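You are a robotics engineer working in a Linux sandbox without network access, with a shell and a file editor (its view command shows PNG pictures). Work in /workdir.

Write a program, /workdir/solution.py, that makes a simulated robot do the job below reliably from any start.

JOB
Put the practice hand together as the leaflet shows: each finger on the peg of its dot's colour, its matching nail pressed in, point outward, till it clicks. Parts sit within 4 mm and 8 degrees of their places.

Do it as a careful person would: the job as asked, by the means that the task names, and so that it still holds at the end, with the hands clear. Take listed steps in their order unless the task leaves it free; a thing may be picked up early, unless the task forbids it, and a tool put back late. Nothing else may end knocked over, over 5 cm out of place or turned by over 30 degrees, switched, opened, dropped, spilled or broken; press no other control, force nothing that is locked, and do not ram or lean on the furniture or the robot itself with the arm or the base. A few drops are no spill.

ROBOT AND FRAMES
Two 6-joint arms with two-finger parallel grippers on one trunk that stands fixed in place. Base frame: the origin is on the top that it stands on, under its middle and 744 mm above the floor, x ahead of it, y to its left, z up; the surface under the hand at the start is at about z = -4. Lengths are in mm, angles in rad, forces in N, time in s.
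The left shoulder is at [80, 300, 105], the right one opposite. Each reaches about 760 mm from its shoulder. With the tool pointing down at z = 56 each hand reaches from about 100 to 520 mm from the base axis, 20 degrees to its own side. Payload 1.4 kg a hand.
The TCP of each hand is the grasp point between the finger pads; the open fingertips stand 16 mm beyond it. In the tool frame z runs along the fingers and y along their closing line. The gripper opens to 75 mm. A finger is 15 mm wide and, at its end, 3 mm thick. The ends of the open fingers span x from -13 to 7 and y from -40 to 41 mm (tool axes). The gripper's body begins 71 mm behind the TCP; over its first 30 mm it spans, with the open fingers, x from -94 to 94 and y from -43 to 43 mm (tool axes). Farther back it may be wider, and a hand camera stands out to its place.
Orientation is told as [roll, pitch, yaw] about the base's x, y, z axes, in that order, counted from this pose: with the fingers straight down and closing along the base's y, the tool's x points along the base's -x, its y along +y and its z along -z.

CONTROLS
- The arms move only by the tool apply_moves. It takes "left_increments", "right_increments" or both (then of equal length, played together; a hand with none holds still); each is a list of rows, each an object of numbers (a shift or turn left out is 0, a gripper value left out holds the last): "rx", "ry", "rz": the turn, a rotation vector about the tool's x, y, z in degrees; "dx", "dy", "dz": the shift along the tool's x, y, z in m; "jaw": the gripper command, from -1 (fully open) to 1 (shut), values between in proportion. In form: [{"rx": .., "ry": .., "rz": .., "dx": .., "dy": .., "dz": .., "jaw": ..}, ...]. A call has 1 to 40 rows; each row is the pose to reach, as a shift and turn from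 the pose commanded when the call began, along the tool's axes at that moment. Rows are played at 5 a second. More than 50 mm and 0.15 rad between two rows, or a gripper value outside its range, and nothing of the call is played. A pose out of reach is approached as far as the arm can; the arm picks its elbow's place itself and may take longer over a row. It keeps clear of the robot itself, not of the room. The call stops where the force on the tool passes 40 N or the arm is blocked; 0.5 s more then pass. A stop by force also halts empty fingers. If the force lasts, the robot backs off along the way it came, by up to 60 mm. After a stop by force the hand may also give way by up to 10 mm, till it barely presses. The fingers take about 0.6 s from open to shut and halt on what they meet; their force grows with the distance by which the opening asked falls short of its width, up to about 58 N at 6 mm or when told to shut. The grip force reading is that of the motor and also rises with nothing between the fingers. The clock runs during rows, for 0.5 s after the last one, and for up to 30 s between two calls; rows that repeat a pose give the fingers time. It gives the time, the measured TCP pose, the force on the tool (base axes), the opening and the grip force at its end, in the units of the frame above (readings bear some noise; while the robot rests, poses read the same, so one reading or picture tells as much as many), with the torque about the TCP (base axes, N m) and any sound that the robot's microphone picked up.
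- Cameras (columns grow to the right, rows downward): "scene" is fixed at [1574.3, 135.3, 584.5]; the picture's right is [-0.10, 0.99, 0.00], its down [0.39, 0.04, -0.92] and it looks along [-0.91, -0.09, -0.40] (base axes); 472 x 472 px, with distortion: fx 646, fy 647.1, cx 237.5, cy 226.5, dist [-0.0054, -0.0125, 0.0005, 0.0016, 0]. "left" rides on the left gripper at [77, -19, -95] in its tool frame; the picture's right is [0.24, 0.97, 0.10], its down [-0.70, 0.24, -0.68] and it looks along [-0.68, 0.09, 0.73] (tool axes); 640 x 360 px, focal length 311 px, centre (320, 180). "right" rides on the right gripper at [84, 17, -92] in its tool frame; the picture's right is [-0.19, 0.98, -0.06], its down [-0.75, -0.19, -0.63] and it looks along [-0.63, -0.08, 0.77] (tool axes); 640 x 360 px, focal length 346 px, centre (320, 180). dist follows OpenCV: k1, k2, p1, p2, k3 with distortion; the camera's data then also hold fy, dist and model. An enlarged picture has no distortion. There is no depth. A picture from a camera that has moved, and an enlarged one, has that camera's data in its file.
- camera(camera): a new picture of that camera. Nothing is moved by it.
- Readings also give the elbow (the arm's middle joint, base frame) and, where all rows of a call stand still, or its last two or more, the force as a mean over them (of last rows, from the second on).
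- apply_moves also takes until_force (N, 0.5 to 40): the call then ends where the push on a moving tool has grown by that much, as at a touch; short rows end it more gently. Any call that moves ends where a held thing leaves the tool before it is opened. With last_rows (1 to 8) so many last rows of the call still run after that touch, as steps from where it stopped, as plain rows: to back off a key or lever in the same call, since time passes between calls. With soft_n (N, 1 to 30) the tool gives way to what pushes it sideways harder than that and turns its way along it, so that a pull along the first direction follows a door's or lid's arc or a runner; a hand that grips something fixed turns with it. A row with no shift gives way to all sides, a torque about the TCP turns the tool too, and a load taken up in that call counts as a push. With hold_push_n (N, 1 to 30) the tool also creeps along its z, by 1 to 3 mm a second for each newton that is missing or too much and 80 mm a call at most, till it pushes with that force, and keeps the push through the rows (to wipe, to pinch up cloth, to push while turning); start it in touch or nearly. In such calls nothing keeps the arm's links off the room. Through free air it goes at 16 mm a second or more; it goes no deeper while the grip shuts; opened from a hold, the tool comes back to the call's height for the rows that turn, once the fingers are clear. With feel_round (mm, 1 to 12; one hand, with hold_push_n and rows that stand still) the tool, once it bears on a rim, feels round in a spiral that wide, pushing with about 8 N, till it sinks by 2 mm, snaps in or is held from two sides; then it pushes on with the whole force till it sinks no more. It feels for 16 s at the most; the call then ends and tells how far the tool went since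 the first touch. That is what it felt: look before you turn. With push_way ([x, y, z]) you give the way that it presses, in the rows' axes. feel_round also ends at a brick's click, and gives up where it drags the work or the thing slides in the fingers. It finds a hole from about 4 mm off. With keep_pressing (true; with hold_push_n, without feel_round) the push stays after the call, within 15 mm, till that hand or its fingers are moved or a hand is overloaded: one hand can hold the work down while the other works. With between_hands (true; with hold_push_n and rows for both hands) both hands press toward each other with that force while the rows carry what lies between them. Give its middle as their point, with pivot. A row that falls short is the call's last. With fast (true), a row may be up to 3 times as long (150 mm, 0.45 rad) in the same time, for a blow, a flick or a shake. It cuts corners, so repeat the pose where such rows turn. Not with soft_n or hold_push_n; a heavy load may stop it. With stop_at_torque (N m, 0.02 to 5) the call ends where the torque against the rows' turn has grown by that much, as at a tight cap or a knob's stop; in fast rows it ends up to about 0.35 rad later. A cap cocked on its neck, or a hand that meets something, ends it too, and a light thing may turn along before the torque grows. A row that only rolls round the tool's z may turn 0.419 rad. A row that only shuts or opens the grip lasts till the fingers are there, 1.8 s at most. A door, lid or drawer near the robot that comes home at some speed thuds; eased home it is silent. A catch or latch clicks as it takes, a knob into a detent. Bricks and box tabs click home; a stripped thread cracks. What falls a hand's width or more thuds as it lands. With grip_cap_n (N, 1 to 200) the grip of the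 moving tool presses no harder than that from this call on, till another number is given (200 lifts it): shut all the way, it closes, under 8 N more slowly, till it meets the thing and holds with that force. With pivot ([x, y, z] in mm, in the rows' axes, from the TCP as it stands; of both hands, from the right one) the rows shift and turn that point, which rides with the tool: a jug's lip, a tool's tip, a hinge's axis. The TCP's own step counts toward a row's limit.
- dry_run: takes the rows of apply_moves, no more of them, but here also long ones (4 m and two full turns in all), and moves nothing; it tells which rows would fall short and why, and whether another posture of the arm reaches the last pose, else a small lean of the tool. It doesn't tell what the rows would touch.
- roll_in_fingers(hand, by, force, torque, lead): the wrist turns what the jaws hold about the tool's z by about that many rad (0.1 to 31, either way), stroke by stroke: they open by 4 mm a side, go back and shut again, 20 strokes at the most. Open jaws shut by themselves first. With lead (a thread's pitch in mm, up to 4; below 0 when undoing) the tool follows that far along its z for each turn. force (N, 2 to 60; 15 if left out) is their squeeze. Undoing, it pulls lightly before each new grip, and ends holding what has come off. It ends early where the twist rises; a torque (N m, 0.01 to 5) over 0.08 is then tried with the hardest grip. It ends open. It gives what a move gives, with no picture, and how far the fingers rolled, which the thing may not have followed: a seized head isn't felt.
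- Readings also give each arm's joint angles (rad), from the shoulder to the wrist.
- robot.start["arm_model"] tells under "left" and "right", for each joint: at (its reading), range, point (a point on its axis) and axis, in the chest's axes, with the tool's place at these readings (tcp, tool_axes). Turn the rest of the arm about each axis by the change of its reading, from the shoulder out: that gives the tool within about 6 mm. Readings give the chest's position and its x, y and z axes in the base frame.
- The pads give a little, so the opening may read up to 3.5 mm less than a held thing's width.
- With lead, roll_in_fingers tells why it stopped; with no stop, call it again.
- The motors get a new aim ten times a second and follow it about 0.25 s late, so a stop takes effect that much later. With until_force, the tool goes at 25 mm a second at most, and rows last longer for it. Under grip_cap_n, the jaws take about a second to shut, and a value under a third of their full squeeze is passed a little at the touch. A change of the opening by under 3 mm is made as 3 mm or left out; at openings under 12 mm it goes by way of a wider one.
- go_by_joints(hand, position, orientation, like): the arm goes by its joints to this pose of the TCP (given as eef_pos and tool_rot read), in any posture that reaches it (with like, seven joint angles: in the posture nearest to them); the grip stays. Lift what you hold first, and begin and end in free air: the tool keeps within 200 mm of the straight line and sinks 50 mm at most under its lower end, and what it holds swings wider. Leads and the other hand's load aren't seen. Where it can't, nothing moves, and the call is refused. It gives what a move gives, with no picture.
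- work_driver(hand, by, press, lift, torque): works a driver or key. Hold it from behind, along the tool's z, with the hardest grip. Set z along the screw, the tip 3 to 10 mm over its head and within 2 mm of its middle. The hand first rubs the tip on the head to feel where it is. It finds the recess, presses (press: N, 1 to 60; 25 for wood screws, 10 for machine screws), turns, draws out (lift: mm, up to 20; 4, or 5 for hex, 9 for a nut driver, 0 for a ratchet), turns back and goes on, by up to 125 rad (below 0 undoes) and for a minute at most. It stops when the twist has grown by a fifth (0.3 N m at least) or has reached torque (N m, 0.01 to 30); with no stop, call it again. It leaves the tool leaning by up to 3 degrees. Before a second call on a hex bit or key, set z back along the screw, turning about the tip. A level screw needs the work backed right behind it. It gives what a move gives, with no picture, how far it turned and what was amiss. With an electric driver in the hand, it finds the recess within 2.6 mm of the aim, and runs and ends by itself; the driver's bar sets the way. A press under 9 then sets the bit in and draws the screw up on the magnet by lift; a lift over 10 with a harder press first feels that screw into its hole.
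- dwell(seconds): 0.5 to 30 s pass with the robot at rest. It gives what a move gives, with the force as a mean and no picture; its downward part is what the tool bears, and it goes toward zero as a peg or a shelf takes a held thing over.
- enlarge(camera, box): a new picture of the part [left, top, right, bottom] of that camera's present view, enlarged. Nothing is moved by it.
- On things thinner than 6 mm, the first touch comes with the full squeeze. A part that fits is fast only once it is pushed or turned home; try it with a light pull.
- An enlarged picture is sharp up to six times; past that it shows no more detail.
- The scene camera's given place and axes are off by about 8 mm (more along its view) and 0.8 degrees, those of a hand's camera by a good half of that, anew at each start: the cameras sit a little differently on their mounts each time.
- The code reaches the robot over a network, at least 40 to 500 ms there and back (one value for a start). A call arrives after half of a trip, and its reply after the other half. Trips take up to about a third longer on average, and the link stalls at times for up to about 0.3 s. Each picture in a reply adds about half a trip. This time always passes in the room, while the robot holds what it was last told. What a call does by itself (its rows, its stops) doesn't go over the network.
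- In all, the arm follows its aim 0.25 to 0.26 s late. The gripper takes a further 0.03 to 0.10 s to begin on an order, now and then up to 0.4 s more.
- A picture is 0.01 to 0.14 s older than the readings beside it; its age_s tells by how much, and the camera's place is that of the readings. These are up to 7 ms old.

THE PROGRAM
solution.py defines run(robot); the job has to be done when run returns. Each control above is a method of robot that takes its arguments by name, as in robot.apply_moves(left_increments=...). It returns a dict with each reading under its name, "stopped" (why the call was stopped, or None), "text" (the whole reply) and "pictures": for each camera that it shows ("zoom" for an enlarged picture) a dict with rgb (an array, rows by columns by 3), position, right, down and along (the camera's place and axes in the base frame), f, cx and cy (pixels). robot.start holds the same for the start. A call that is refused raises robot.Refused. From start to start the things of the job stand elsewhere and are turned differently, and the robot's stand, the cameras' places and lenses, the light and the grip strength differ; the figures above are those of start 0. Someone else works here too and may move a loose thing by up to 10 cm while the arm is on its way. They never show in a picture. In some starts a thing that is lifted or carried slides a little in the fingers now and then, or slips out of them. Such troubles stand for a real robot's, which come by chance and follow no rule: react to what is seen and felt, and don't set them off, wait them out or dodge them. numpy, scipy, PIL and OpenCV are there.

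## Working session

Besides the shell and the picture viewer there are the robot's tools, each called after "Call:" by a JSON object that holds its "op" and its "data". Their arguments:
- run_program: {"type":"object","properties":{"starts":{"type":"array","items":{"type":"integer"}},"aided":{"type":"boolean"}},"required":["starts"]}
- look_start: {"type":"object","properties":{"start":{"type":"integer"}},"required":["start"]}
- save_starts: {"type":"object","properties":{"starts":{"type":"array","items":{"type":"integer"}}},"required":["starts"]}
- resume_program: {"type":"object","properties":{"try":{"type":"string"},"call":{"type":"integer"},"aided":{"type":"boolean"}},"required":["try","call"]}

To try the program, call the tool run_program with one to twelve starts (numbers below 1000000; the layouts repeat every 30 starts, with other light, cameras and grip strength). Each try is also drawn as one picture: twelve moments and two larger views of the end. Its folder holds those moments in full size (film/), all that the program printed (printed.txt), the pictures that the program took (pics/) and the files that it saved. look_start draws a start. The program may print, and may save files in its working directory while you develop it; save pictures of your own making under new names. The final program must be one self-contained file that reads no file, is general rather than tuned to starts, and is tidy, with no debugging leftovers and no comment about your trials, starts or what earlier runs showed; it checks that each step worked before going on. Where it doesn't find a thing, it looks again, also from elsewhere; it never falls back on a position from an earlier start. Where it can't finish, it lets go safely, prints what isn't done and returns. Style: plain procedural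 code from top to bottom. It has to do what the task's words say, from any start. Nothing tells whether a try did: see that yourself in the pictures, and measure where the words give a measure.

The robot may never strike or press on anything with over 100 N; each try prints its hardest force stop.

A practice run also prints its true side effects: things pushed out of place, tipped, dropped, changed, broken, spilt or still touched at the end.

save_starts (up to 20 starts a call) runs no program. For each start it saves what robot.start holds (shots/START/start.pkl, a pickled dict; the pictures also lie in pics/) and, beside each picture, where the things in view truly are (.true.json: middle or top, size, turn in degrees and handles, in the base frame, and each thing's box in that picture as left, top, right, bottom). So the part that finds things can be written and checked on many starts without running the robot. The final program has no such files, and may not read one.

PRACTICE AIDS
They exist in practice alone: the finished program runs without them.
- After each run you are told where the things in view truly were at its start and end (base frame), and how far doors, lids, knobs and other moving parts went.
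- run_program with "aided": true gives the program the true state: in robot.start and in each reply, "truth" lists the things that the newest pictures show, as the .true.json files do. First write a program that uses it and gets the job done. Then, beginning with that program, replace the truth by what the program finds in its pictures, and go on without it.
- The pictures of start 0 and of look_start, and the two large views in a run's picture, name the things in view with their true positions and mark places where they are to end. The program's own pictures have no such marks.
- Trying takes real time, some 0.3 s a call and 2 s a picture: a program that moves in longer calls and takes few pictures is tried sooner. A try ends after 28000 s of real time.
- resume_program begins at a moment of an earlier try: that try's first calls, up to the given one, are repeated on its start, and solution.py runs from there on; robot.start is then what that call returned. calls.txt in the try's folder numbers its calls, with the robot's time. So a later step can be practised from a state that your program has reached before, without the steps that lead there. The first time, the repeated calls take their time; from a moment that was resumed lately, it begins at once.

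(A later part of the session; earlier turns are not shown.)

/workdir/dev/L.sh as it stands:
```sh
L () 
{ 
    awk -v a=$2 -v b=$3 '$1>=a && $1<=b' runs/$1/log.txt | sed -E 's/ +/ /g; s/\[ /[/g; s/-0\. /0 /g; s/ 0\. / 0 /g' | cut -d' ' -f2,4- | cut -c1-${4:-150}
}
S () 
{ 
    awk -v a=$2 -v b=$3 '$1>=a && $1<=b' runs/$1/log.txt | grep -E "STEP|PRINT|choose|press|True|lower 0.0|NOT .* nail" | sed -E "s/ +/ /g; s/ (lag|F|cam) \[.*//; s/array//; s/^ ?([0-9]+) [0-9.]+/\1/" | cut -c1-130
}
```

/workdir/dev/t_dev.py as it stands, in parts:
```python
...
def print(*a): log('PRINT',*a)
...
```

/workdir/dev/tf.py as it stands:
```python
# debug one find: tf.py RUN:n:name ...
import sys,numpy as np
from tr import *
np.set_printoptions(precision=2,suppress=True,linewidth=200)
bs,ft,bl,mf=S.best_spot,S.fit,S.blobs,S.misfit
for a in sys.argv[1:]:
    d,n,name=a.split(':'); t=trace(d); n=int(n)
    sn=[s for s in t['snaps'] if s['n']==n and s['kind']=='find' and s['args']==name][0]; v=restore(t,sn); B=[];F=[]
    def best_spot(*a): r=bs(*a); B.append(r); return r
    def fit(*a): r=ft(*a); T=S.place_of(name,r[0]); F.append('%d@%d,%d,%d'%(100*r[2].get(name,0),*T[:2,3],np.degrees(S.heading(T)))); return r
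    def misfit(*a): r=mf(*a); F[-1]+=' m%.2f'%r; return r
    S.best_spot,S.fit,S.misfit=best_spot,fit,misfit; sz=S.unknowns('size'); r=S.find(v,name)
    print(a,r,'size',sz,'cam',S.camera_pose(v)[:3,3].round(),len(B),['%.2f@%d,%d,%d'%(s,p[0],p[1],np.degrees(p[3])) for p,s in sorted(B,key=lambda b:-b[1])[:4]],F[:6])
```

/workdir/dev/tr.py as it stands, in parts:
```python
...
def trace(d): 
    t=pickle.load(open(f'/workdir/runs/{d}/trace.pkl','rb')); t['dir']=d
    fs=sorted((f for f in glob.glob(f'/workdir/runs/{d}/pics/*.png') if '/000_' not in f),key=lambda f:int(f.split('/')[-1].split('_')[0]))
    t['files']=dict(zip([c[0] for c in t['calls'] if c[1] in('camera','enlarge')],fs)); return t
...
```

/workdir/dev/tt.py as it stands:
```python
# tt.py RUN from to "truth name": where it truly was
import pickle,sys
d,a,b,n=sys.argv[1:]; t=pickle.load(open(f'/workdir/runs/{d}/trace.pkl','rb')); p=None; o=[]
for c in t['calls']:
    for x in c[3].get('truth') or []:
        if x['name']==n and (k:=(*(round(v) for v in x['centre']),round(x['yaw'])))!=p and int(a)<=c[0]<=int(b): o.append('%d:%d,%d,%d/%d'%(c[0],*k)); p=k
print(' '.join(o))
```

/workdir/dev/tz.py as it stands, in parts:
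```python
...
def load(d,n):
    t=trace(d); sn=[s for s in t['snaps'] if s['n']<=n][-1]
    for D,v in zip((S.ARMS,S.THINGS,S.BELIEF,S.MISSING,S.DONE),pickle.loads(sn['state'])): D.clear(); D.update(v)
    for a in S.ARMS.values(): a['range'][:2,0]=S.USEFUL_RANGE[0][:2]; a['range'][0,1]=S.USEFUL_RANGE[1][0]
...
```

```bash
cd /workdir; for a in "029_start179 565 612 red" "029_start176 515 562 blue" "029_start168 539 590 purple" "029_start174 440 488 yellow"; do set -- $a; echo "== $a"; awk -v a=$2 -v b=$3 '$1>=a && $1<=b' runs/$1/log.txt | grep -E "press|STEP" | sed -E 's/ +/ /g; s/\[ /[/g; s/-0\. /0 /g; s/ 0\. / 0 /g; s/rel.*//' | cut -d' ' -f2,4- | cut -c1-120; python3 dev/tt.py $1 $2 $3 "$4 false nail"; done
```

```text
== 029_start179 565 612 red
565 STEP insert red nail right [0.3 -0.9 4.3] p0 r9 k0 t
578 press 0 2.2 [0.1 -0.6 2.2] [-0.2 0.2 0 ] F [2.1, 3.4, 3.8] 15.1 
579 press 4 1.3 [-0.7 -0.9 1.3] [0 0 -0.1] F [-0.6, -0.8, 4.4] 15.1 
580 press 11 0.1 [-1.4 -1.2 0.1] [-0.1 -0.1 -0.1] F [1.7, 1.3, 13.3] 15.1 
581 press 18 -1.1 [-2.2 -1.8 -1.1] [-0.6 0 -0.2] F [-0.9, -1.1, 17.7] 15.1 
582 press 24 -4.0 [-4.6 -3.5 -4. ] [-1.2 0.2 -0.3] F [-1.7, -1.6, 23.0] 15.1 
583 press 29 -8.9 [-6. -4.5 -8.9] [-1.9 0.2 -0.2] F [0.5, -1.0, 27.7] 15.1 
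584 press 34 -9.8 [-6.4 -4.7 -9.8] [-2.1 0.3 -0.4] F [-0.5, -1.2, 31.0] 15.1 
586 press 2 1.6 [0 -0.8 1.6] [-0.1 0.2 -0.1] F [-2.1, -0.1, 3.7] 15.1 
591 STEP push_home red nail left [0.55 0.21 0.34 0 0.02 0.04]
610 press 0 1.2 [-0.4 0.2 1.2] [-0.2 -0.1 0.7] F [1.1, -0.1, 0.5] 15.1 
611 press 4 0.1 [-0.7 0.1 0.1] [-0.1 0 0.5] F [-0.8, 0.9, 3.3] 15.1 
612 press 11 -1.9 [-1.1 0.2 -1.9] [0.1 0 0.5] F [2.3, -0.7, 11.7] 15.1 
565:362,-176,44/-104 566:461,-28,57/26 571:461,-25,38/26 572:461,-23,32/26 575:459,-23,25/27 576:460,-22,23/27 577:460,-22,19/27 578:460,-22,18/27 582:460,-22,17/27 586:460,-23,18/27 587:459,-24,17/20 588:458,-24,17/23 610:458,-24,17/25
== 029_start176 515 562 blue
515 STEP insert blue nail right [-0.6 -2.6 3.2] p0 r-10 k0 t
529 press 0 3.3 [-0.8 -0.1 3.3] [-0.7 -0.1 0 ] F [1.1, 2.3, 1.8] 12.5 
530 press 4 2.4 [-1. -0.7 2.4] [-0.4 -0.4 -0.1] F [1.5, 1.8, 4.4] 12.5 
531 press 11 0.6 [-0.9 -2.2 0.6] [0.3 -0.3 0.1] F [-0.4, -1.5, 10.0] 12.5 
532 press 18 -1.1 [-1.6 -3.3 -1.1] [0.4 -0.4 0.1] F [0.7, 0.5, 18.3] 12.5 
533 press 24 -4.2 [-2.9 -5.7 -4.2] [1.3 -0.1 0.2] F [-0.5, 0.8, 22.8] 12.5 
534 press 29 -7.2 [-3.8 -7.2 -7.2] [1.9 0 0.1] F [0.9, 0.1, 27.8] 12.5 
535 press 34 -10.7 [-4. -8.4 -10.7] [2.2 0.1 0.1] F [1.6, 1.3, 31.6] 12.5 
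537 press 2 2.6 [-0.2 -2.1 2.6] [-0.2 -0.2 0.1] F [-2.2, -3.5, 2.1] 12.5 
542 STEP push_home blue nail left [0.17 0.25 1.08 0 0. 0.02]
561 press 0 1.6 [0.2 0.3 1.6] [0 0 0.2] F [2.7, -0.4, 2.4] 12.5 
562 press 4 1.1 [0 0.2 1.1] [0 0 0.2] F [1.0, 0.1, 5.6] 12.5 
515:373,-169,46/-121 516:308,147,61/-106 521:308,145,31/-106 522:309,145,30/-106 523:309,145,30/-107 525:309,145,27/-107 526:310,146,25/-107 527:310,146,22/-107 528:309,146,22/-107 529:308,146,20/-107 531:308,145,20/-107 534:307,144,19/-107 536:308,144,20/-107 537:308,145,20/-107 538:308,145,19/-104 560:308,144,19/-104 561:308,144,19/-105 562:308,144,18/-105
== 029_start168 539 590 purple
539 STEP insert purple nail right [-0.5 -1.9 4.2] p0 r-12 k0 t
556 press 0 3.2 [0.1 1.1 3.2] [0 0 -0.2] F [2.5, 2.2, 4.6] 10.9 
557 press 4 0.2 [0.6 -0.4 0.2] [0.1 -0.2 -0.1] F [-1.2, -1.9, 5.5] 10.9 
558 press 11 -1.5 [-0.4 -0.9 -1.5] [0.4 -0.4 -0.1] F [-0.6, -0.2, 11.8] 10.9 
559 press 18 -3.1 [-0.7 -2.2 -3.1] [0.9 -0.3 -0.2] F [0.0, 1.1, 18.1] 10.9 
560 press 24 -5.9 [-2.3 -4.5 -5.9] [1.5 -0.3 -0.1] F [1.5, 1.0, 23.5] 10.9 
561 press 29 -11.4 [-3. -5.9 -11.4] [2. -0.3 -0.1] F [0.2, 1.5, 27.9] 10.9 
562 press 34 -12.9 [-3.1 -6.4 -12.9] [2.5 -0.3 -0.1] F [-0.7, 0.0, 31.9] 10.9 
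564 press 2 0.8 [-0.1 -0.2 0.8] [0.2 -0.2 0 ] F [1.1, 1.8, 3.9] 10.9 
569 STEP push_home purple nail left [0.06 0.01 0.7 0.01 0 0.01]
587 press 0 1.1 [0.3 0.9 1.1] [-0.5 -0.2 0 ] F [-0.7, -0.5, 1.6] 10.9 
588 press 4 0.6 [0.7 1.2 0.6] [-0.6 -0.1 0 ] F [-0.1, 0.1, 4.9] 10.9 
589 press 11 0.2 [0.4 1.1 0.2] [-0.6 0 0.2] F [-0.4, 0.4, 11.5] 10.9 
590 press 18 -1.6 [0.3 1.3 -1.6] [-0.6 0.2 0.2] F [0.3, -0.1, 18.1] 10.9 snap 
539:308,-193,43/-130 540:356,116,57/-116 545:355,114,29/-116 546:355,116,26/-116 547:354,116,25/-116 549:354,116,23/-116 550:354,116,21/-116 551:354,116,22/-116 552:354,117,22/-116 553:355,117,22/-116 554:354,117,20/-116 555:354,117,19/-116 556:354,118,18/-116 557:354,117,15/-116 565:353,116,15/-113 566:353,116,15/-116 586:353,116,15/-117 589:353,116,14/-117 590:353,117,13/-117
== 029_start174 440 488 yellow
440 STEP insert yellow nail right [0. -2.6 7.2] p8 r0 k0 t
456 press 0 4.2 [0.4 0.1 4.2] [-0.1 0 0.2] F [1.0, -0.3, 3.0] 13.7 
457 press 4 2.5 [0.2 -0.2 2.4] [0 -0.5 0.2] F [2.2, 0.9, 8.3] 13.7 
458 press 11 1.8 [-0.2 -0.1 1.7] [0.1 -0.3 0 ] F [0.1, -0.4, 12.2] 13.7 
459 press 18 0.9 [-0.6 0.3 0.9] [-0.1 -0.2 -0.1] F [-1.5, -0.7, 17.7] 13.7 
460 press 24 -4.0 [-2.5 -1.3 -4. ] [-0.2 0.7 0 ] F [-0.8, 0.6, 23.2] 14.0 
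461 press 29 -6.0 [-4.2 -2.1 -5.9] [-0.2 1.1 0 ] F [1.9, 0.1, 25.6] 13.7 
462 press 34 -9.5 [-5.3 -2.1 -9.4] [-0.4 1.6 0 ] F [-0.5, 0.0, 27.9] 13.7 
463 press 2 -1.6 [-1.2 -1.4 -1.6] [0. 0.4 0.1] F [-1.9, -0.7, 0.8] 13.7 
468 STEP push_home yellow nail right [0.43 0.84 0.08 0.02 0 0.04]
485 press 0 1.5 [-0.1 -1.3 1.5] [0.1 -0.3 0.6] F [-1.2, -0.7, 0.6] 13.7 
486 press 4 0.9 [0 -1. 0.9] [0.1 -0.1 0.2] F [-1.6, -0.5, 4.4] 13.7 
487 press 11 -0.3 [-0.3 -0.4 -0.3] [0.2 0 0.1] F [1.6, 0.3, 12.8] 13.7 snap 
488 press 2 0.6 [0.1 -1. 0.6] [0.2 0 0.1] F [0.3, 0.2, 3.2] 13.7 
440:515,-278,54/-102 441:352,-127,61/-49 446:352,-126,43/-49 447:353,-126,36/-48 448:352,-126,34/-48 450:352,-126,33/-48 451:353,-127,29/-48 452:354,-126,28/-48 453:354,-127,27/-49 456:354,-127,26/-49 457:354,-127,25/-49 459:354,-127,24/-49 460:353,-128,20/-49 463:353,-128,21/-49 484:354,-128,21/-48 485:354,-129,21/-46
```

```bash
cd /workdir; . dev/L.sh; S 029_start171 625 812 | grep -v "find . \(holder\|board\|leaflet\)"| cut -c1-110; python3 dev/tt.py 029_start171 625 812 "red false nail"; S 029_start178 640 760 | cut -c1-110;  python3 dev/tt.py 029_start178 640 770 "red false nail"
```

```text
625 STEP insert red nail right [ 0.2 -1.9 3.8] p0 r11 k0 t
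642 press 0 3.9 [-0. 0.9 3.9] [ 0.2 -0.1 -0.1]
643 press 4 1.7 [-1.3 -0.6 1.7] [-0.2 -0.2 0. ]
644 press 11 0.6 [-2.7 -1.7 0.6] [-0.7 -0.4 0.1]
645 press 18 -0.5 [-3.1 -4.3 -0.5] [-1.2 -0.3 0.2]
646 press 24 -3.4 [-5.1 -6.3 -3.4] [-1.9 -0.5 0.3]
647 press 29 -7.7 [-6.5 -7.3 -7.7] [-2.7 -0.6 0.3]
648 press 34 -8.2 [-7.4 -7.4 -8.2] [-2.8 -0.5 0.2]
651 press 2 1.6 [-1.2 -0.3 1.5] [-0.2 -0.2 0. ]
656 PRINT the red nail is not home yet
656 STEP push_home red nail left [0.22 0.07 0.71 0.01 0. 0.03]
677 lower 0.0 +4 [ 0.9 -1.4 2.3] [-0. -0.5 0.1]
677 PRINT something is in the way of the left hand
678 STEP look_for red nail 0
690 find l red nail True ren:26 ('board', ([427., 13., 12., 2., -6., 58.]))
690 STEP push_home red nail right [2.16 0.92 5.9 0.02 0.09 0.04]
711 lower 0.0 +4 [0.6 0.9 2.9] [0.4 0.1 0. ]
711 PRINT something is in the way of the right hand
712 STEP look_for red nail 0
726 measure l ten:69 NOT teal nail
726 find l red nail True ren:73 ('board', ([425., 8., 12., -6., 10., 62.]))
726 STEP pick red nail left [ 0. -2.4 6.4] p-8 r0 k0 r board
730 PRINT the red nail stands in its seat already
731 STEP push_home red nail right [0.29 1.25 0.56 0.1 0.12 0. ]
740 PRINT a place is out of the right arm's reach
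741 STEP look_for red nail 0
755 measure l ten:66 NOT teal nail
755 find l red nail True ren:58 ('board', ([426., 10., 12., 11., 11., 62.]))
755 STEP push_home red nail left [1.04 1.71 5.89 0.26 0.06 0.02]
767 measure l ren:57 NOT red nail
767 PRINT the red nail is not where it was
768 STEP look_for red nail 0
780 find l red nail True ren:42 ('board', ([428., 12., 12., 0., -6., 57.]))
780 STEP push_home red nail right [2.16 2.7 5.81 0.04 0.09 0.06]
801 lower 0.0 +4 [ 0.1 1.4 -0.8] [ 0. -0.1 -0. ]
803 press 0 1.6 [ 1.3 -0.1 1.6] [0.3 0. 0.3]
804 press 4 0.6 [ 0.4 -0.2 0.6] [ 0.1 0. -0.1]
805 press 11 -1.2 [-0.6 -0.6 -1.2] [-0. -0.2 -0.1]
806 press 2 0.2 [ 1. -0. 0.2] [ 0.1 -0. -0.1]
811 STEP inspect
625:412,-196,44/-87 626:428,5,57/62 631:426,5,37/62 632:426,6,33/63 633:426,6,33/62 635:426,7,28/63 636:425,6,26/63 637:425,7,24/63 639:424,6,24/62 640:425,6,24/62 641:424,7,24/63 642:425,8,23/63 643:424,7,21/63 644:424,6,21/63 646:424,6,21/62 648:424,6,20/62 649:424,6,21/62 652:424,6,19/59 802:424,7,19/58 803:425,7,20/60 804:425,7,19/60 805:425,7,18/60
640 press 18 -2.6 [-1.8 -0.4 -2.6] [-0. -0.3 0. ]
641 press 2 -0.1 [-0.1 -0.1 -0.1] [-0.3 0.3 -0.1]
646 STEP pick red nail left [ 0. -2.5 6.2] p0 r0 k0 t holder
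662 lower 0.0 +4 [ 0.7 -0.7 3.9] [ 0.1 -0.2 -0.1]
662 PRINT something is in the way of the left hand
663 STEP look_for red nail 0
677 find r red nail True ren:68 ('holder', ([ 176., -106., 7., -23., 3., -136.]))
677 STEP pick red nail right [ 0. -2.6 7. ] p-8 r0 k0 r holder
693 lower 0.0 +4 [-0.3 -1. -0.9] [-0.2 0.2 0.1]
697 choose red nail True [ 0.2 -1.2 6.1] p-8 r11 k2 r
697 STEP insert red nail right [ 0.2 -1.2 6.1] p-8 r11 k2 r
711 press 0 2.5 [-1.1 0.1 2.5] [-0. -0.2 0. ]
712 press 4 2.0 [-1. 0.5 2. ] [-0. -0.2 0. ]
713 press 11 0.9 [-0.5 0. 0.9] [-0.1 0.1 -0. ]
714 press 18 -0.0 [-0.6 0.2 -0. ] [ 0. 0.3 -0. ]
715 press 24 -2.0 [-1.2 -0.6 -2. ] [-0.2 0.4 0.2]
716 press 29 -3.5 [-1.4 -1. -3.5] [-0.2 0.5 0.2]
717 press 34 -8.0 [-1.9 -1.7 -8. ] [-0.5 1. 0.3]
719 press 2 1.1 [-0.6 0.8 1.1] [-0.4 -0.2 0.2]
724 measure r ren:29 bob:97 blf:100 yef:100 ref:98 tef:100 ten:81 yen:94 NOT red nail
724 PRINT the red nail is not where it was
724 STEP look_for red nail 0
739 find l red nail True ren:34 ('red finger', ([ 183., 113., 26., 3., -25., -162.]))
739 STEP push_home red nail left [0.4 0.83 5.9 0.31 0. 0.04]
754 lower 0.0 +0 [-0. -0.2 -0.3] [ 0.1 -0.1 -0.2]
756 press 0 4.1 [-0.3 -1.3 4.1] [-0.3 -0.7 -0.3]
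757 press 4 3.7 [-0.3 -1.4 3.7] [-0.4 -0.5 -0.2]
758 press 11 2.6 [-0.1 -0.6 2.6] [-0.3 -0.1 -0. ]
759 press 18 -0.8 [-0.7 -0.9 -0.8] [-0.3 -0.1 0.1]
760 press 2 0.6 [ 0.2 -0.2 0.6] [-0.4 0. -0. ]
640:176,-104,11/-138 694:175,-104,12/-141 695:173,-105,45/-141 696:172,-105,46/-141 698:189,116,60/-164 703:184,116,38/-164 704:184,116,34/-164 707:186,114,28/-165 708:187,114,28/-165 709:187,116,25/-165 710:187,115,24/-165 711:187,115,21/-165 715:187,116,20/-164 720:187,116,19/-163 756:188,116,21/-167 757:188,116,21/-168 758:188,116,20/-168 759:188,116,17/-168
```

```bash
cd /workdir/dev; sed -i 's/F\[:6\])/F[:4]+sorted(F[4:],key=lambda s:-int(s.split("@")[0]))[:4])/' tf.py; python3 tf.py "029_start171:690:red nail" "029_start171:726:red nail" "029_start171:755:red nail" "029_start171:780:red nail" 2>&1 | sed -E 's/size.*cam//'; cat core/20_shapes.py; . ./L.sh; cd ..; L 029_start171 656 690 150
```

```text
029_start171:690:red nail True  [408. -11. 299.] 9 ['0.95@429,5,85', '0.91@428,12,42', '0.87@433,10,44', '0.84@441,0,225'] ['90@425,12,59 m0.18', '93@425,12,59 m0.18', '79@425,12,61 m0.13', '64@425,11,62 m0.10', '92@431,11,53 m0.00', '92@426,13,59 m0.00', '84@427,13,57 m0.00', '73@427,13,60 m0.09']
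029_start171:726:red nail True  [435.  81. 287.] 9 ['1.00@434,12,5', '0.97@438,5,263', '0.95@437,-4,260', '0.95@435,4,190'] ['95@425,11,60 m0.06', '100@425,11,60 m0.07', '77@425,11,57 m0.08', '56@425,11,55 m0.06', '100@425,8,62 m0.03', '100@425,8,62 m0.02', '86@437,5,-105 m0.10', '69@435,-1,-106 m0.13']
029_start171:755:red nail True  [396.  36. 302.] 9 ['0.98@433,11,15', '0.93@428,9,83', '0.90@429,8,76', '0.90@435,4,270'] ['91@425,11,60 m0.17', '94@424,11,59 m0.18', '80@425,11,59 m0.08', '73@425,11,59 m0.06', '95@426,10,59 m0.01', '90@426,10,59 m0.00', '81@426,10,58 m0.00', '77@429,8,57 m0.00']
029_start171:780:red nail True  [348.  15. 276.] 9 ['1.00@426,7,89', '0.97@431,12,42', '0.94@428,11,40', '0.93@439,18,37'] ['90@424,12,59 m0.13', '73@424,12,60 m0.09', '73@424,12,61 m0.07', '59@424,12,61 m0.03', '92@430,11,52 m0.01', '92@429,12,58 m0.01', '88@428,12,58 m0.00', '85@428,12,56 m0.00']
# ---------------------------------------------------------------- the kit's shapes, at size 1
# A finger's origin is the mouth of its socket, a nail's the end of its tab; both point along -y.

PAINT = {'table': (170, 145, 185), 'black': (45, 45, 48), 'jaw': (40, 40, 42),
         'skin': (210, 150, 110), 'slot': (80, 41, 27), 'grey': (185, 185, 185),
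         'dim': (125, 122, 122), 'white': (220, 215, 210), 'red': (190, 25, 30), 'yellow': (220, 175, 25),
         'teal': (25, 150, 135), 'blue': (35, 70, 190), 'purple': (95, 35, 160)}
PAINTS = list(PAINT)
FINGER = {'teal': (95.5, 9.82, 51.1), 'blue': (88.5, 9.39, 47.6), 'yellow': (83.5, 9.6, 45.1),
          'purple': (69.5, 8.54, 37.8), 'red': (65.5, 11.22, 35.7)}  # length, half width, knuckle
NAIL = {'teal': 7.5, 'blue': 7.16, 'yellow': 7.35, 'purple': 6.51, 'red': 8.56}  # half width
PEG = {'teal': (-2.13, -11.95, 5), 'blue': (-26.66, -8.91, -9), 'yellow': (22.37, -6.74, 19),
       'purple': (-50.27, -0.57, -25), 'red': (44.26, 36.66, 52)}  # x, y, degrees on the board
PLATE_TOP, PEG_HEIGHT, STAND_FLOOR = 12.0, 11.05, 13.3
SOCKET_FROM_ROOT, SLOT_FROM_TIP, NAIL_BED, TAB_LENGTH = 12.6, 10.5, 12.0, 5.0
FINGER_TOP = 20.9
FINGER_SECTION = [(.452, 0), (.787, .1), (.956, .248), (1, .555), (.943, .768), (.785, .902), (.427, 1)]
NAIL_SECTION = [(.666, 0), (.958, .222), (1, .592), (.937, .774), (.666, .941), (.235, 1)]
NAIL_RINGS = [(8, .52, 5.18, 7.98), (6.3, .839, 5, 8.68), (2.3, 1, 5, 9.08), (-7.7, 1, 5, 9.1),
              (-14.75, .823, 4.9, 8.56), (-19.8, .522, 5.08, 7.75), (-21.8, .252, 5.34, 7.07)]
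PALM = [(-44.5, 14.6, 14.8), (-55.2, 21.2, 18.5), (-56.2, 48.8, 18.6), (-40.4, 101.4, 16.8),
        (8.1, 99.8, 15.2), (28.6, 67.3, 21.6), (26.4, 14.7, 15.2), (-48.3, 14.6, 25.5),
        (-55.9, 21.7, 27.6), (-56.4, 38, 31.1), (-54.8, 61.4, 33.4), (-47.5, 78.6, 37.2),
        (-40.1, 101.4, 36), (11.3, 102.6, 36.4), (26.5, 67.5, 37.3), (28.1, 40.1, 31.9),
        (26.8, 20, 30.4), (30.3, 14.7, 26.1), (-12.8, 14.7, 30.8), (-44.5, 18.6, 33.7),
        (17.5, 17.4, 32.8), (-11.7, 22.9, 36.7), (-48.3, 49.1, 39.4), (14.6, 50.2, 39.9),
        (-12, 60, 44.3), (-31.8, 102.2, 46.2), (1.2, 99.5, 47.9)]
STEP_PANEL = np.array([(-174, 200), (-105, 190), (-125, 134), (-196, 146)])
PANELS = [('black', [(80, 16), (172, 16), (172, 105), (80, 105)]), ('black', STEP_PANEL),
          ('black', [(-58.6, 109), (38.4, 95.5), (9.4, 17), (-89.6, 36)])]  # x, z on the leaflet's face
PANELS += [('dim', STEP_PANEL + shift) for shift in ((100, 0), (201, 0), (302, 0), (-5, -113))]
# Cuts through a jaw: z; back x, front x and y of its inner face; the same of its outer face.
JAW = [(16.3, -5, 3.7, .56, -5, 5.64, 2.19), (14.72, -5.7, 6.01, -.06, -6, 6.11, 3),
       (-11.77, -29.11, 11, .75, -25, 6.18, 7.68), (-26.96, -42.97, 8.2, 1.9, -36, 6.52, 13.7),
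       (-53.87, -67.89, 10.77, 3.43, -55, 6.27, 25.18), (-66, -78, -20, 4.8, -75, -1.6, 29.8)]
JAW_TIP = 16.3


def solid(corners, paint, trust=0.0, lead=0.0):
    """A convex piece. Its outline weighs `trust` in a fit; it shows through `lead` mm of cover."""
    corners = np.asarray(corners, float)
    faces = np.unique(ConvexHull(corners).equations.round(5), axis=0)
    return dict(corners=corners, faces=faces, paint=PAINTS.index(paint), trust=trust, lead=lead)


def block(*levels):
    """The corners of stacked rectangles, each given as half width, half length and height."""
    return np.array([(i * x, j * y, z) for x, y, z in levels for i in (-1, 1) for j in (-1, 1)])


def rounded_block(x, y, low, high, radius):
    ways = np.array([unit(np.array(w)) for w in itertools.product((0, 1), repeat=3) if any(w)])
    corner = np.array([x, y, (high - low) / 2]) - radius + radius * ways
    return np.vstack([corner * s for s in itertools.product((-1, 1), repeat=3)]) + [0, 0, (low + high) / 2]


def rings(section, half_width, rows):
    """Cuts through a part, each given as y, share of the width, and lowest and highest z."""
    x, t = np.vstack([section, np.array(section) * [-1, 1]]).T
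    return [np.c_[x * share * half_width, x * 0 + y, low + t * (high - low)] for y, share, low, high in rows]


def seat_of(name):
    """The thing that takes this finger or nail, and the part's pose on it."""
    colour, kind = name.split()
    if kind == 'finger':
        x, y, degrees = PEG[colour]
        return 'board', at(x, y, PLATE_TOP, np.radians(degrees))
    y = SOCKET_FROM_ROOT + SLOT_FROM_TIP - FINGER[colour][0]
    return colour + ' finger', at(0, y, NAIL_BED - TAB_LENGTH)


def on_leaflet(x, z):
    return np.array([x, z * np.tan(np.pi / 6) - 99, z])


def finger_shape(colour):
    length, half_width, knuckle = FINGER[colour]
    rows = [(0, .732, 2.12, 16.88), (3.53, .944, 0, 19.72), (11.54, 1, 0, 20.73), (26.13, .943, 0, 18.91),
            (knuckle - 4.94, .915, 0, 18), (knuckle, .963, 0, 18.6), (knuckle + 4.25, .886, 0, 17),
            (length - 21.3, .867, 0, 15.45), (length - 18.9, .847, 0, 12.05), (length - 5, .81, 0, 12.05),
            (length - 1.5, .64, 1.07, 11.08), (length, .378, 3.08, 9.06)]
    cuts = rings(FINGER_SECTION, half_width, [(SOCKET_FROM_ROOT - r[0],) + r[1:] for r in rows])
    a = np.arange(20) * np.pi / 10
    dot = [(4.18 * np.cos(t), SOCKET_FROM_ROOT - 11.5 + 4.18 * np.sin(t), z)
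           for t in a for z in (FINGER_TOP - .63, FINGER_TOP)]
    slot = block((2.34, 4.84, 11.08), (2.34, 4.84, 11.1)) + [0, seat_of(colour + ' nail')[1][1, 3], 0]
    pieces = [solid(np.vstack(pair), 'skin', .6) for pair in zip(cuts, cuts[1:])]
    pieces += [solid(dot, colour, 1, 2), solid(slot, 'slot', .6, 3)]
    rough = [np.vstack([cuts[k][[0, 2, 4, 6, 7, 9, 11, 13]] for k in part]) for part in ((0, 2, 7), (8, 9, 11))]
    return pieces, [solid(corners, 'skin') for corners in rough]


def shape_of(name):
    """A thing's pieces as the cameras see them, and as the arms keep clear of them."""
    colour, kind = name.split()[0], name.split()[-1]
    if kind == 'finger':
        return finger_shape(colour)
    if kind == 'nail':
        pieces = [solid(np.vstack(rings(NAIL_SECTION, NAIL[colour], NAIL_RINGS)), colour, 1),
                  solid(block((1.4, 3.9, 0), (2, 4.5, 1.2), (2, 4.5, TAB_LENGTH)), 'white', .5)]
        rough = rings([(1, 0), (1, 1)], NAIL[colour], NAIL_RINGS[::2])
        return pieces, [solid(np.vstack(rough), colour), pieces[1]]
    if kind == 'board':
        peg = block((3.04, 8.04, 0), (3.04, 8.04, 9), (1.86, 6.86, PEG_HEIGHT))
        pegs = [solid(moved(seat_of(c + ' finger')[1], peg), c, 1) for c in COLOURS]
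        palm = solid(PALM, 'skin', .1)
        pieces = [solid(rounded_block(103, 115, 2.1, PLATE_TOP, 2.85), 'black', .4),
                  solid(rounded_block(32.2, 7.1, PLATE_TOP, 52.1, 5.7) + [-14.1, 106.2, 0], 'white', .1)]
        rough = [solid(block((103, 115, 0), (103, 115, PLATE_TOP)), 'black'),
                 solid(block((32, 7, 0), (32, 7, 52)) + [-14, 106, 0], 'white')]
        return pieces + pegs + [palm], rough + pegs + [palm]
    if kind == 'holder':
        plate = solid(rounded_block(45, 97.5, 0, 5.1, 1.3), 'grey', .3)
        return [plate], [solid(block((45, 97.5, 0), (45, 97.5, 5), (40, 84, 23)), 'grey')]
    tent = np.array([(x, y, z) for x in (-210, 210) for y, z in ((-99, 0), (54, 265), (96, 0))])
    panels = [solid([on_leaflet(x, z) - (0, d, 0) for x, z in corners for d in (0, .1)], paint, .1, 2)
              for paint, corners in PANELS]
    return [solid(tent, 'white', .05)] + panels, [solid(tent * [1.04, 1.08, 1.05], 'white')]


def jaw_cuts(opening):
    """The corners of the cuts through both jaws, in the tool frame: jaw, cut, corner, xyz."""
    cuts = np.array([[(a, y, z), (b, y, z), (c, w, z), (d, w, z)] for z, a, b, y, c, d, w in JAW])
    cuts = cuts + [0, opening / 2, 0]
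    return np.array([cuts, cuts * [1, -1, 1]])


@functools.lru_cache(8)
def jaw_shape(opening):
    return [solid(np.vstack(pair), 'jaw', 1.0 if pair[1][0, 2] > -60 else 0.0)
            for jaw in jaw_cuts(opening) for pair in zip(jaw, jaw[1:])]


656 measure r ren:95 bob:97 puf:94 ref:99 tef:97 blf:100 yef:92 ten:94 bln:92 yen:100 pun:54 cam [-0.1 0.1 0 ] [0.2 0.1 0.8 0.3 -0.2 -1.7]
656 PRINT the red nail is not home yet
656 STEP push_home red nail left [0.22 0.07 0.71 0.01 0 0.03]
662 measure l ren:98 bob:100 ref:98 tef:100 yef:100 ten:100 bln:100 yen:84 cam [0 0.1 0 ] [0. -0.2 0.2 -0.1 0 -0.1]
665 measure l ren:97 cam [-0.2 -0.1 0 ] [0.1 0 0.1 0 -0.1 -0.2]
668 lower 18.0 +0 [0. 0 -1.6] [0.1 0.4 -0.1] lag [-5. -15. 19. -13. 5. -4.]
670 measure l ren:96 cam [0.2 0.1 0.1] [-0.1 0 0. 0 0 -0.1]
677 lower 0.0 +4 [0.9 -1.4 2.3] [0 -0.5 0.1] lag [0. -1. -1. -1. 1. -3.]
677 PRINT something is in the way of the left hand
678 STEP look_for red nail 0
681 measure l lel:92 cam [0. 0 0.] 
690 measure l bob:99 cam [0.1 0 -0.1] [0.2 0.5 0 0. 0 0.2]
690 measure l lel:81 cam [0. -0.1 0 ] [-0.1 0 0 0. 0 0 ]
690 measure l tef:99 cam [0. -0.1 0 ] [0.1 0.2 0 0 -0.2 0.1]
690 measure l blf:100 cam [0. 0 -0.] [0. 0.2 0 0 0.6 -0.2]
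690 measure l yef:97 cam [0. -0.1 0 ] [0.1 0.2 0 0 0 0.1]
690 measure l puf:96 cam [0. 0 -0.] [0.2 0.2 0 -0.1 0.7 0 ]
690 measure l ref:100 cam [0 -0.1 0 ] [0.2 0.2 0 0 0.2 0 ]
690 measure l ten:84 cam [0. 0 -0.] [0. 0 0 0 0.1 0 ]
690 measure l bln:95 cam [0. 0 0.] [0. 0 0 0 0.1 0 ]
690 measure l yen:93 cam [0. 0 0.] [0. 0 0 0 0.1 0 ]
690 measure l pun:88 cam [0. 0 -0.] [-0.1 0 0.1 0 0.1 0.1]
690 find l red nail True ren:26 ('board', array([427., 13., 12., 2., -6., 58.]))
690 STEP push_home red nail right [2.16 0.92 5.9 0.02 0.09 0.04]
```

```bash
cd /workdir; cat > /tmp/ci.py <<'E'
import pickle,sys,numpy as np
np.set_printoptions(precision=1,suppress=True,linewidth=200)
for a in sys.argv[1:]:
    d,n=a.split(':'); n=int(n); t=pickle.load(open(f'/workdir/runs/{d}/trace.pkl','rb')); print(a)
    C=[c for c in t['calls'] if n-9<=c[0]<=n and c[3].get('cmd') is not None]; q0=C[-1][3]['q']
    for m,k,kw,r in C:
        h=r['hand']; print(' ',m,'tip',(r['tool']@[0,0,16.3,1])[:3],'cmd',((r['cmd']-q0)*1000)[1:4].round(),'q',((r['q']-q0)*1000)[1:4].round(),'lag',((r['cmd']-r['q'])*1000)[1:4].round(),'Fz',r[h+'_wrist_force'][2])
E
python3 /tmp/ci.py 029_start171:677 029_start178:662 029_start166:460 029_start166:704 028_start5:167 028_start177:603 028_start157:375
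```

```text
029_start171:677
  668 tip [427.8  10.2  41.9] cmd [  3. -68.  73.] q [ 18. -88.  86.] lag [-15.  19. -13.] Fz 0.3
  671 tip [427.   10.2  34. ] cmd [ -6. -20.  30.] q [  5. -32.  39.] lag [-11.  12.  -9.] Fz 0.2
  672 tip [427.    9.6  30.1] cmd [-6. -1. 10.] q [  2. -12.  19.] lag [-8. 11. -8.] Fz 1.7
  673 tip [426.8  10.5  24.8] cmd [-5. 13. -5.] q [3. 7. 1.] lag [-8.  6. -7.] Fz 1.1
  674 tip [426.9  10.5  24.9] cmd [-4. 10. -4.] q [3. 7. 2.] lag [-7.  3. -6.] Fz 0.3
  675 tip [426.8  10.7  24.9] cmd [-3.  7. -3.] q [2. 8. 1.] lag [-6. -1. -5.] Fz -1.4
  676 tip [426.8  10.7  24.9] cmd [-2.  3. -2.] q [2. 8. 1.] lag [-4. -5. -4.] Fz 0.2
  677 tip [428.5   8.7  27.9] cmd [-1. -1. -1.] q [0. 0. 0.] lag [-1. -1. -1.] Fz -1.7
029_start178:662
  653 tip [ 176.2 -104.4   35.3] cmd [ -3. -47.  55.] q [  6. -55.  61.] lag [-9.  8. -5.] Fz 0.5
  656 tip [ 176.4 -102.9   27. ] cmd [ -7. -11.  19.] q [ -1. -11.  23.] lag [-6. -1. -4.] Fz -0.4
  657 tip [ 176.3 -105.1   25.5] cmd [-5.  1.  1.] q [ 1. -9. 11.] lag [ -6.  10. -10.] Fz 0.9
  658 tip [ 176.6 -104.7   17.9] cmd [ -3.  18. -17.] q [ -1.  24. -22.] lag [-2. -6.  5.] Fz 0.2
  659 tip [ 176.9 -103.6   17.6] cmd [ -1.  11. -10.] q [ -1.  26. -20.] lag [ -0. -15.  10.] Fz -0.7
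  660 tip [ 176.5 -103.6   18.1] cmd [ 1.  2. -4.] q [ -2.  25. -19.] lag [  2. -23.  15.] Fz -0.2
  661 tip [ 177.1 -104.8   20.7] cmd [ 4. -6.  2.] q [ -0.  12. -10.] lag [  4. -18.  12.] Fz -0.7
  662 tip [ 177.5 -105.4   23.5] cmd [ 5. -6.  2.] q [0. 0. 0.] lag [ 5. -6.  2.] Fz -0.5
029_start166:460
  451 tip [228.    0.7  23.7] cmd [-25. -32.  62.] q [-28. -38.  72.] lag [  3.   6. -11.] Fz 1.3
  454 tip [229.5   0.5  13.7] cmd [-10. -10.  24.] q [-12. -12.  26.] lag [ 2.  2. -2.] Fz 0.5
  455 tip [228.4   0.9  10. ] cmd [-3. -1.  8.] q [-7. -2.  9.] lag [ 4.  0. -1.] Fz 0.6
  456 tip [228.6   1.    4.8] cmd [ 6.  5. -6.] q [ 5.  7. -9.] lag [ 0. -1.  3.] Fz 0.1
  457 tip [227.9  -0.4   3.8] cmd [ 4.  4. -2.] q [ 7.  7. -3.] lag [-4. -3.  0.] Fz -1.4
  458 tip [227.9   0.    3.8] cmd [ 1.  2. -3.] q [ 7.  7. -5.] lag [-6. -5.  2.] Fz -0.2
  459 tip [228.3   0.    4.7] cmd [-2.  1. -1.] q [ 6.  4. -1.] lag [-9. -3. -1.] Fz -0.4
  460 tip [228.7   1.8   7.7] cmd [-5.  1. -3.] q [0. 0. 0.] lag [-5.  1. -3.] Fz -0.8
029_start166:704
  695 tip [ 413.1 -285.5   23.4] cmd [-23. -51.  77.] q [-27. -51.  79.] lag [ 4. -0. -1.] Fz 1.0
  698 tip [ 412.7 -285.4   15.2] cmd [-10. -32.  45.] q [-16. -31.  48.] lag [ 6. -0. -3.] Fz 0.4
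  699 tip [ 413.3 -285.5   10.5] cmd [ -2. -20.  24.] q [ -5. -27.  34.] lag [  3.   6. -10.] Fz 0.9
  700 tip [ 413.  -285.3    6.7] cmd [ 2. -8.  4.] q [ -2. -15.  18.] lag [  4.   7. -13.] Fz 0.4
  701 tip [ 413.4 -285.5    5.1] cmd [ 2. -5.  1.] q [  0. -11.   9.] lag [ 1.  6. -9.] Fz 1.5
  702 tip [ 413.3 -285.8    5.1] cmd [ 0. -5.  2.] q [  1. -12.  11.] lag [ -1.   7. -10.] Fz 1.6
  703 tip [ 411.9 -286.8    3.4] cmd [-1. -5.  2.] q [ 1. -1.  2.] lag [-2. -4. -0.] Fz 0.7
  704 tip [ 412.  -286.8    3.3] cmd [ -3. -11.   7.] q [0. 0. 0.] lag [ -3. -11.   7.] Fz -0.8
028_start5:167
  158 tip [ 357.5 -108.2   33.6] cmd [  2. -39.  35.] q [  6. -37.  41.] lag [-4. -2. -6.] Fz -0.9
  161 tip [ 356.2 -109.6   28.5] cmd [  1. -21.  17.] q [ 3. -8. 15.] lag [ -2. -12.   2.] Fz 0.9
  162 tip [ 355.9 -110.    28.1] cmd [ -1. -12.   8.] q [ 4. -8. 14.] lag [-5. -3. -6.] Fz -1.5
  163 tip [ 356.2 -112.    26.5] cmd [-3.  1. -4.] q [-1.  8. -7.] lag [-2. -7.  3.] Fz 1.0
  164 tip [ 355.4 -110.7   25.8] cmd [-2.  0.  0.] q [ -9.  25. -14.] lag [  7. -25.  14.] Fz 0.0
  165 tip [ 355.8 -111.1   29.6] cmd [  4. -11.   9.] q [ 1. -9. 13.] lag [ 2. -2. -5.] Fz -0.5
  166 tip [ 355.3 -109.9   25.6] cmd [ 3. -2.  1.] q [-3. 14. -2.] lag [  6. -15.   3.] Fz -1.0
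  167 tip [ 356.5 -112.    28.1] cmd [ 5. -6.  2.] q [0. 0. 0.] lag [ 5. -6.  2.] Fz -1.5
028_start177:603
  594 tip [456.6 -83.2  40.1] cmd [  2. -33.  28.] q [  3. -51.  40.] lag [ -1.  18. -12.] Fz 1.6
  597 tip [454.7 -85.   32. ] cmd [  2. -16.  13.] q [  1. -17.  15.] lag [ 0.  0. -3.] Fz 0.2
  598 tip [454.9 -84.8  31.7] cmd [  2. -12.   5.] q [  2. -17.  14.] lag [-1.  5. -9.] Fz -0.2
  599 tip [456.9 -83.4  28.9] cmd [ 1. -5. -5.] q [ 3. -7. -5.] lag [-2.  2. -0.] Fz 1.0
  600 tip [456.7 -83.2  28.8] cmd [-0. -7. -1.] q [ 3. -8. -5.] lag [-3.  1.  4.] Fz 1.3
  601 tip [455.8 -84.5  28.7] cmd [-1. -8.  3.] q [ 1. -3. -3.] lag [-2. -5.  6.] Fz 0.1
  602 tip [455.3 -84.2  28.2] cmd [ -1. -12.   6.] q [ 2. -3. -3.] lag [-3. -9.  9.] Fz 1.0
  603 tip [454.5 -85.3  28.4] cmd [ -2. -16.   9.] q [0. 0. 0.] lag [ -2. -16.   9.] Fz -1.5
028_start157:375
  366 tip [399.2  15.4  48.2] cmd [ -3. -65.  61.] q [ -5. -76.  71.] lag [  2.  11. -10.] Fz -0.5
  369 tip [399.1  17.4  37.4] cmd [  0. -33.  32.] q [ -4. -34.  34.] lag [ 5.  1. -2.] Fz 1.4
  370 tip [400.5  17.1  35.2] cmd [  2. -20.  16.] q [ -3. -28.  23.] lag [ 4.  8. -6.] Fz 0.9
  371 tip [399.1  17.7  27.6] cmd [ 3. -3.  0.] q [ 2. -6.  5.] lag [ 0.  4. -5.] Fz -2.0
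  372 tip [398.7  16.7  27.7] cmd [ 0. -4.  1.] q [  6. -12.   9.] lag [-5.  8. -8.] Fz -0.9
  373 tip [400.   16.6  30. ] cmd [-4. -2. -1.] q [  5. -20.  13.] lag [ -9.  18. -14.] Fz 1.2
  374 tip [399.5  16.6  29.2] cmd [-8.  5. -5.] q [  4. -16.  11.] lag [-12.  21. -16.] Fz 0.7
  375 tip [398.4  17.4  27. ] cmd [-11.   9.  -8.] q [0. 0. 0.] lag [-11.   9.  -8.] Fz -0.1
```

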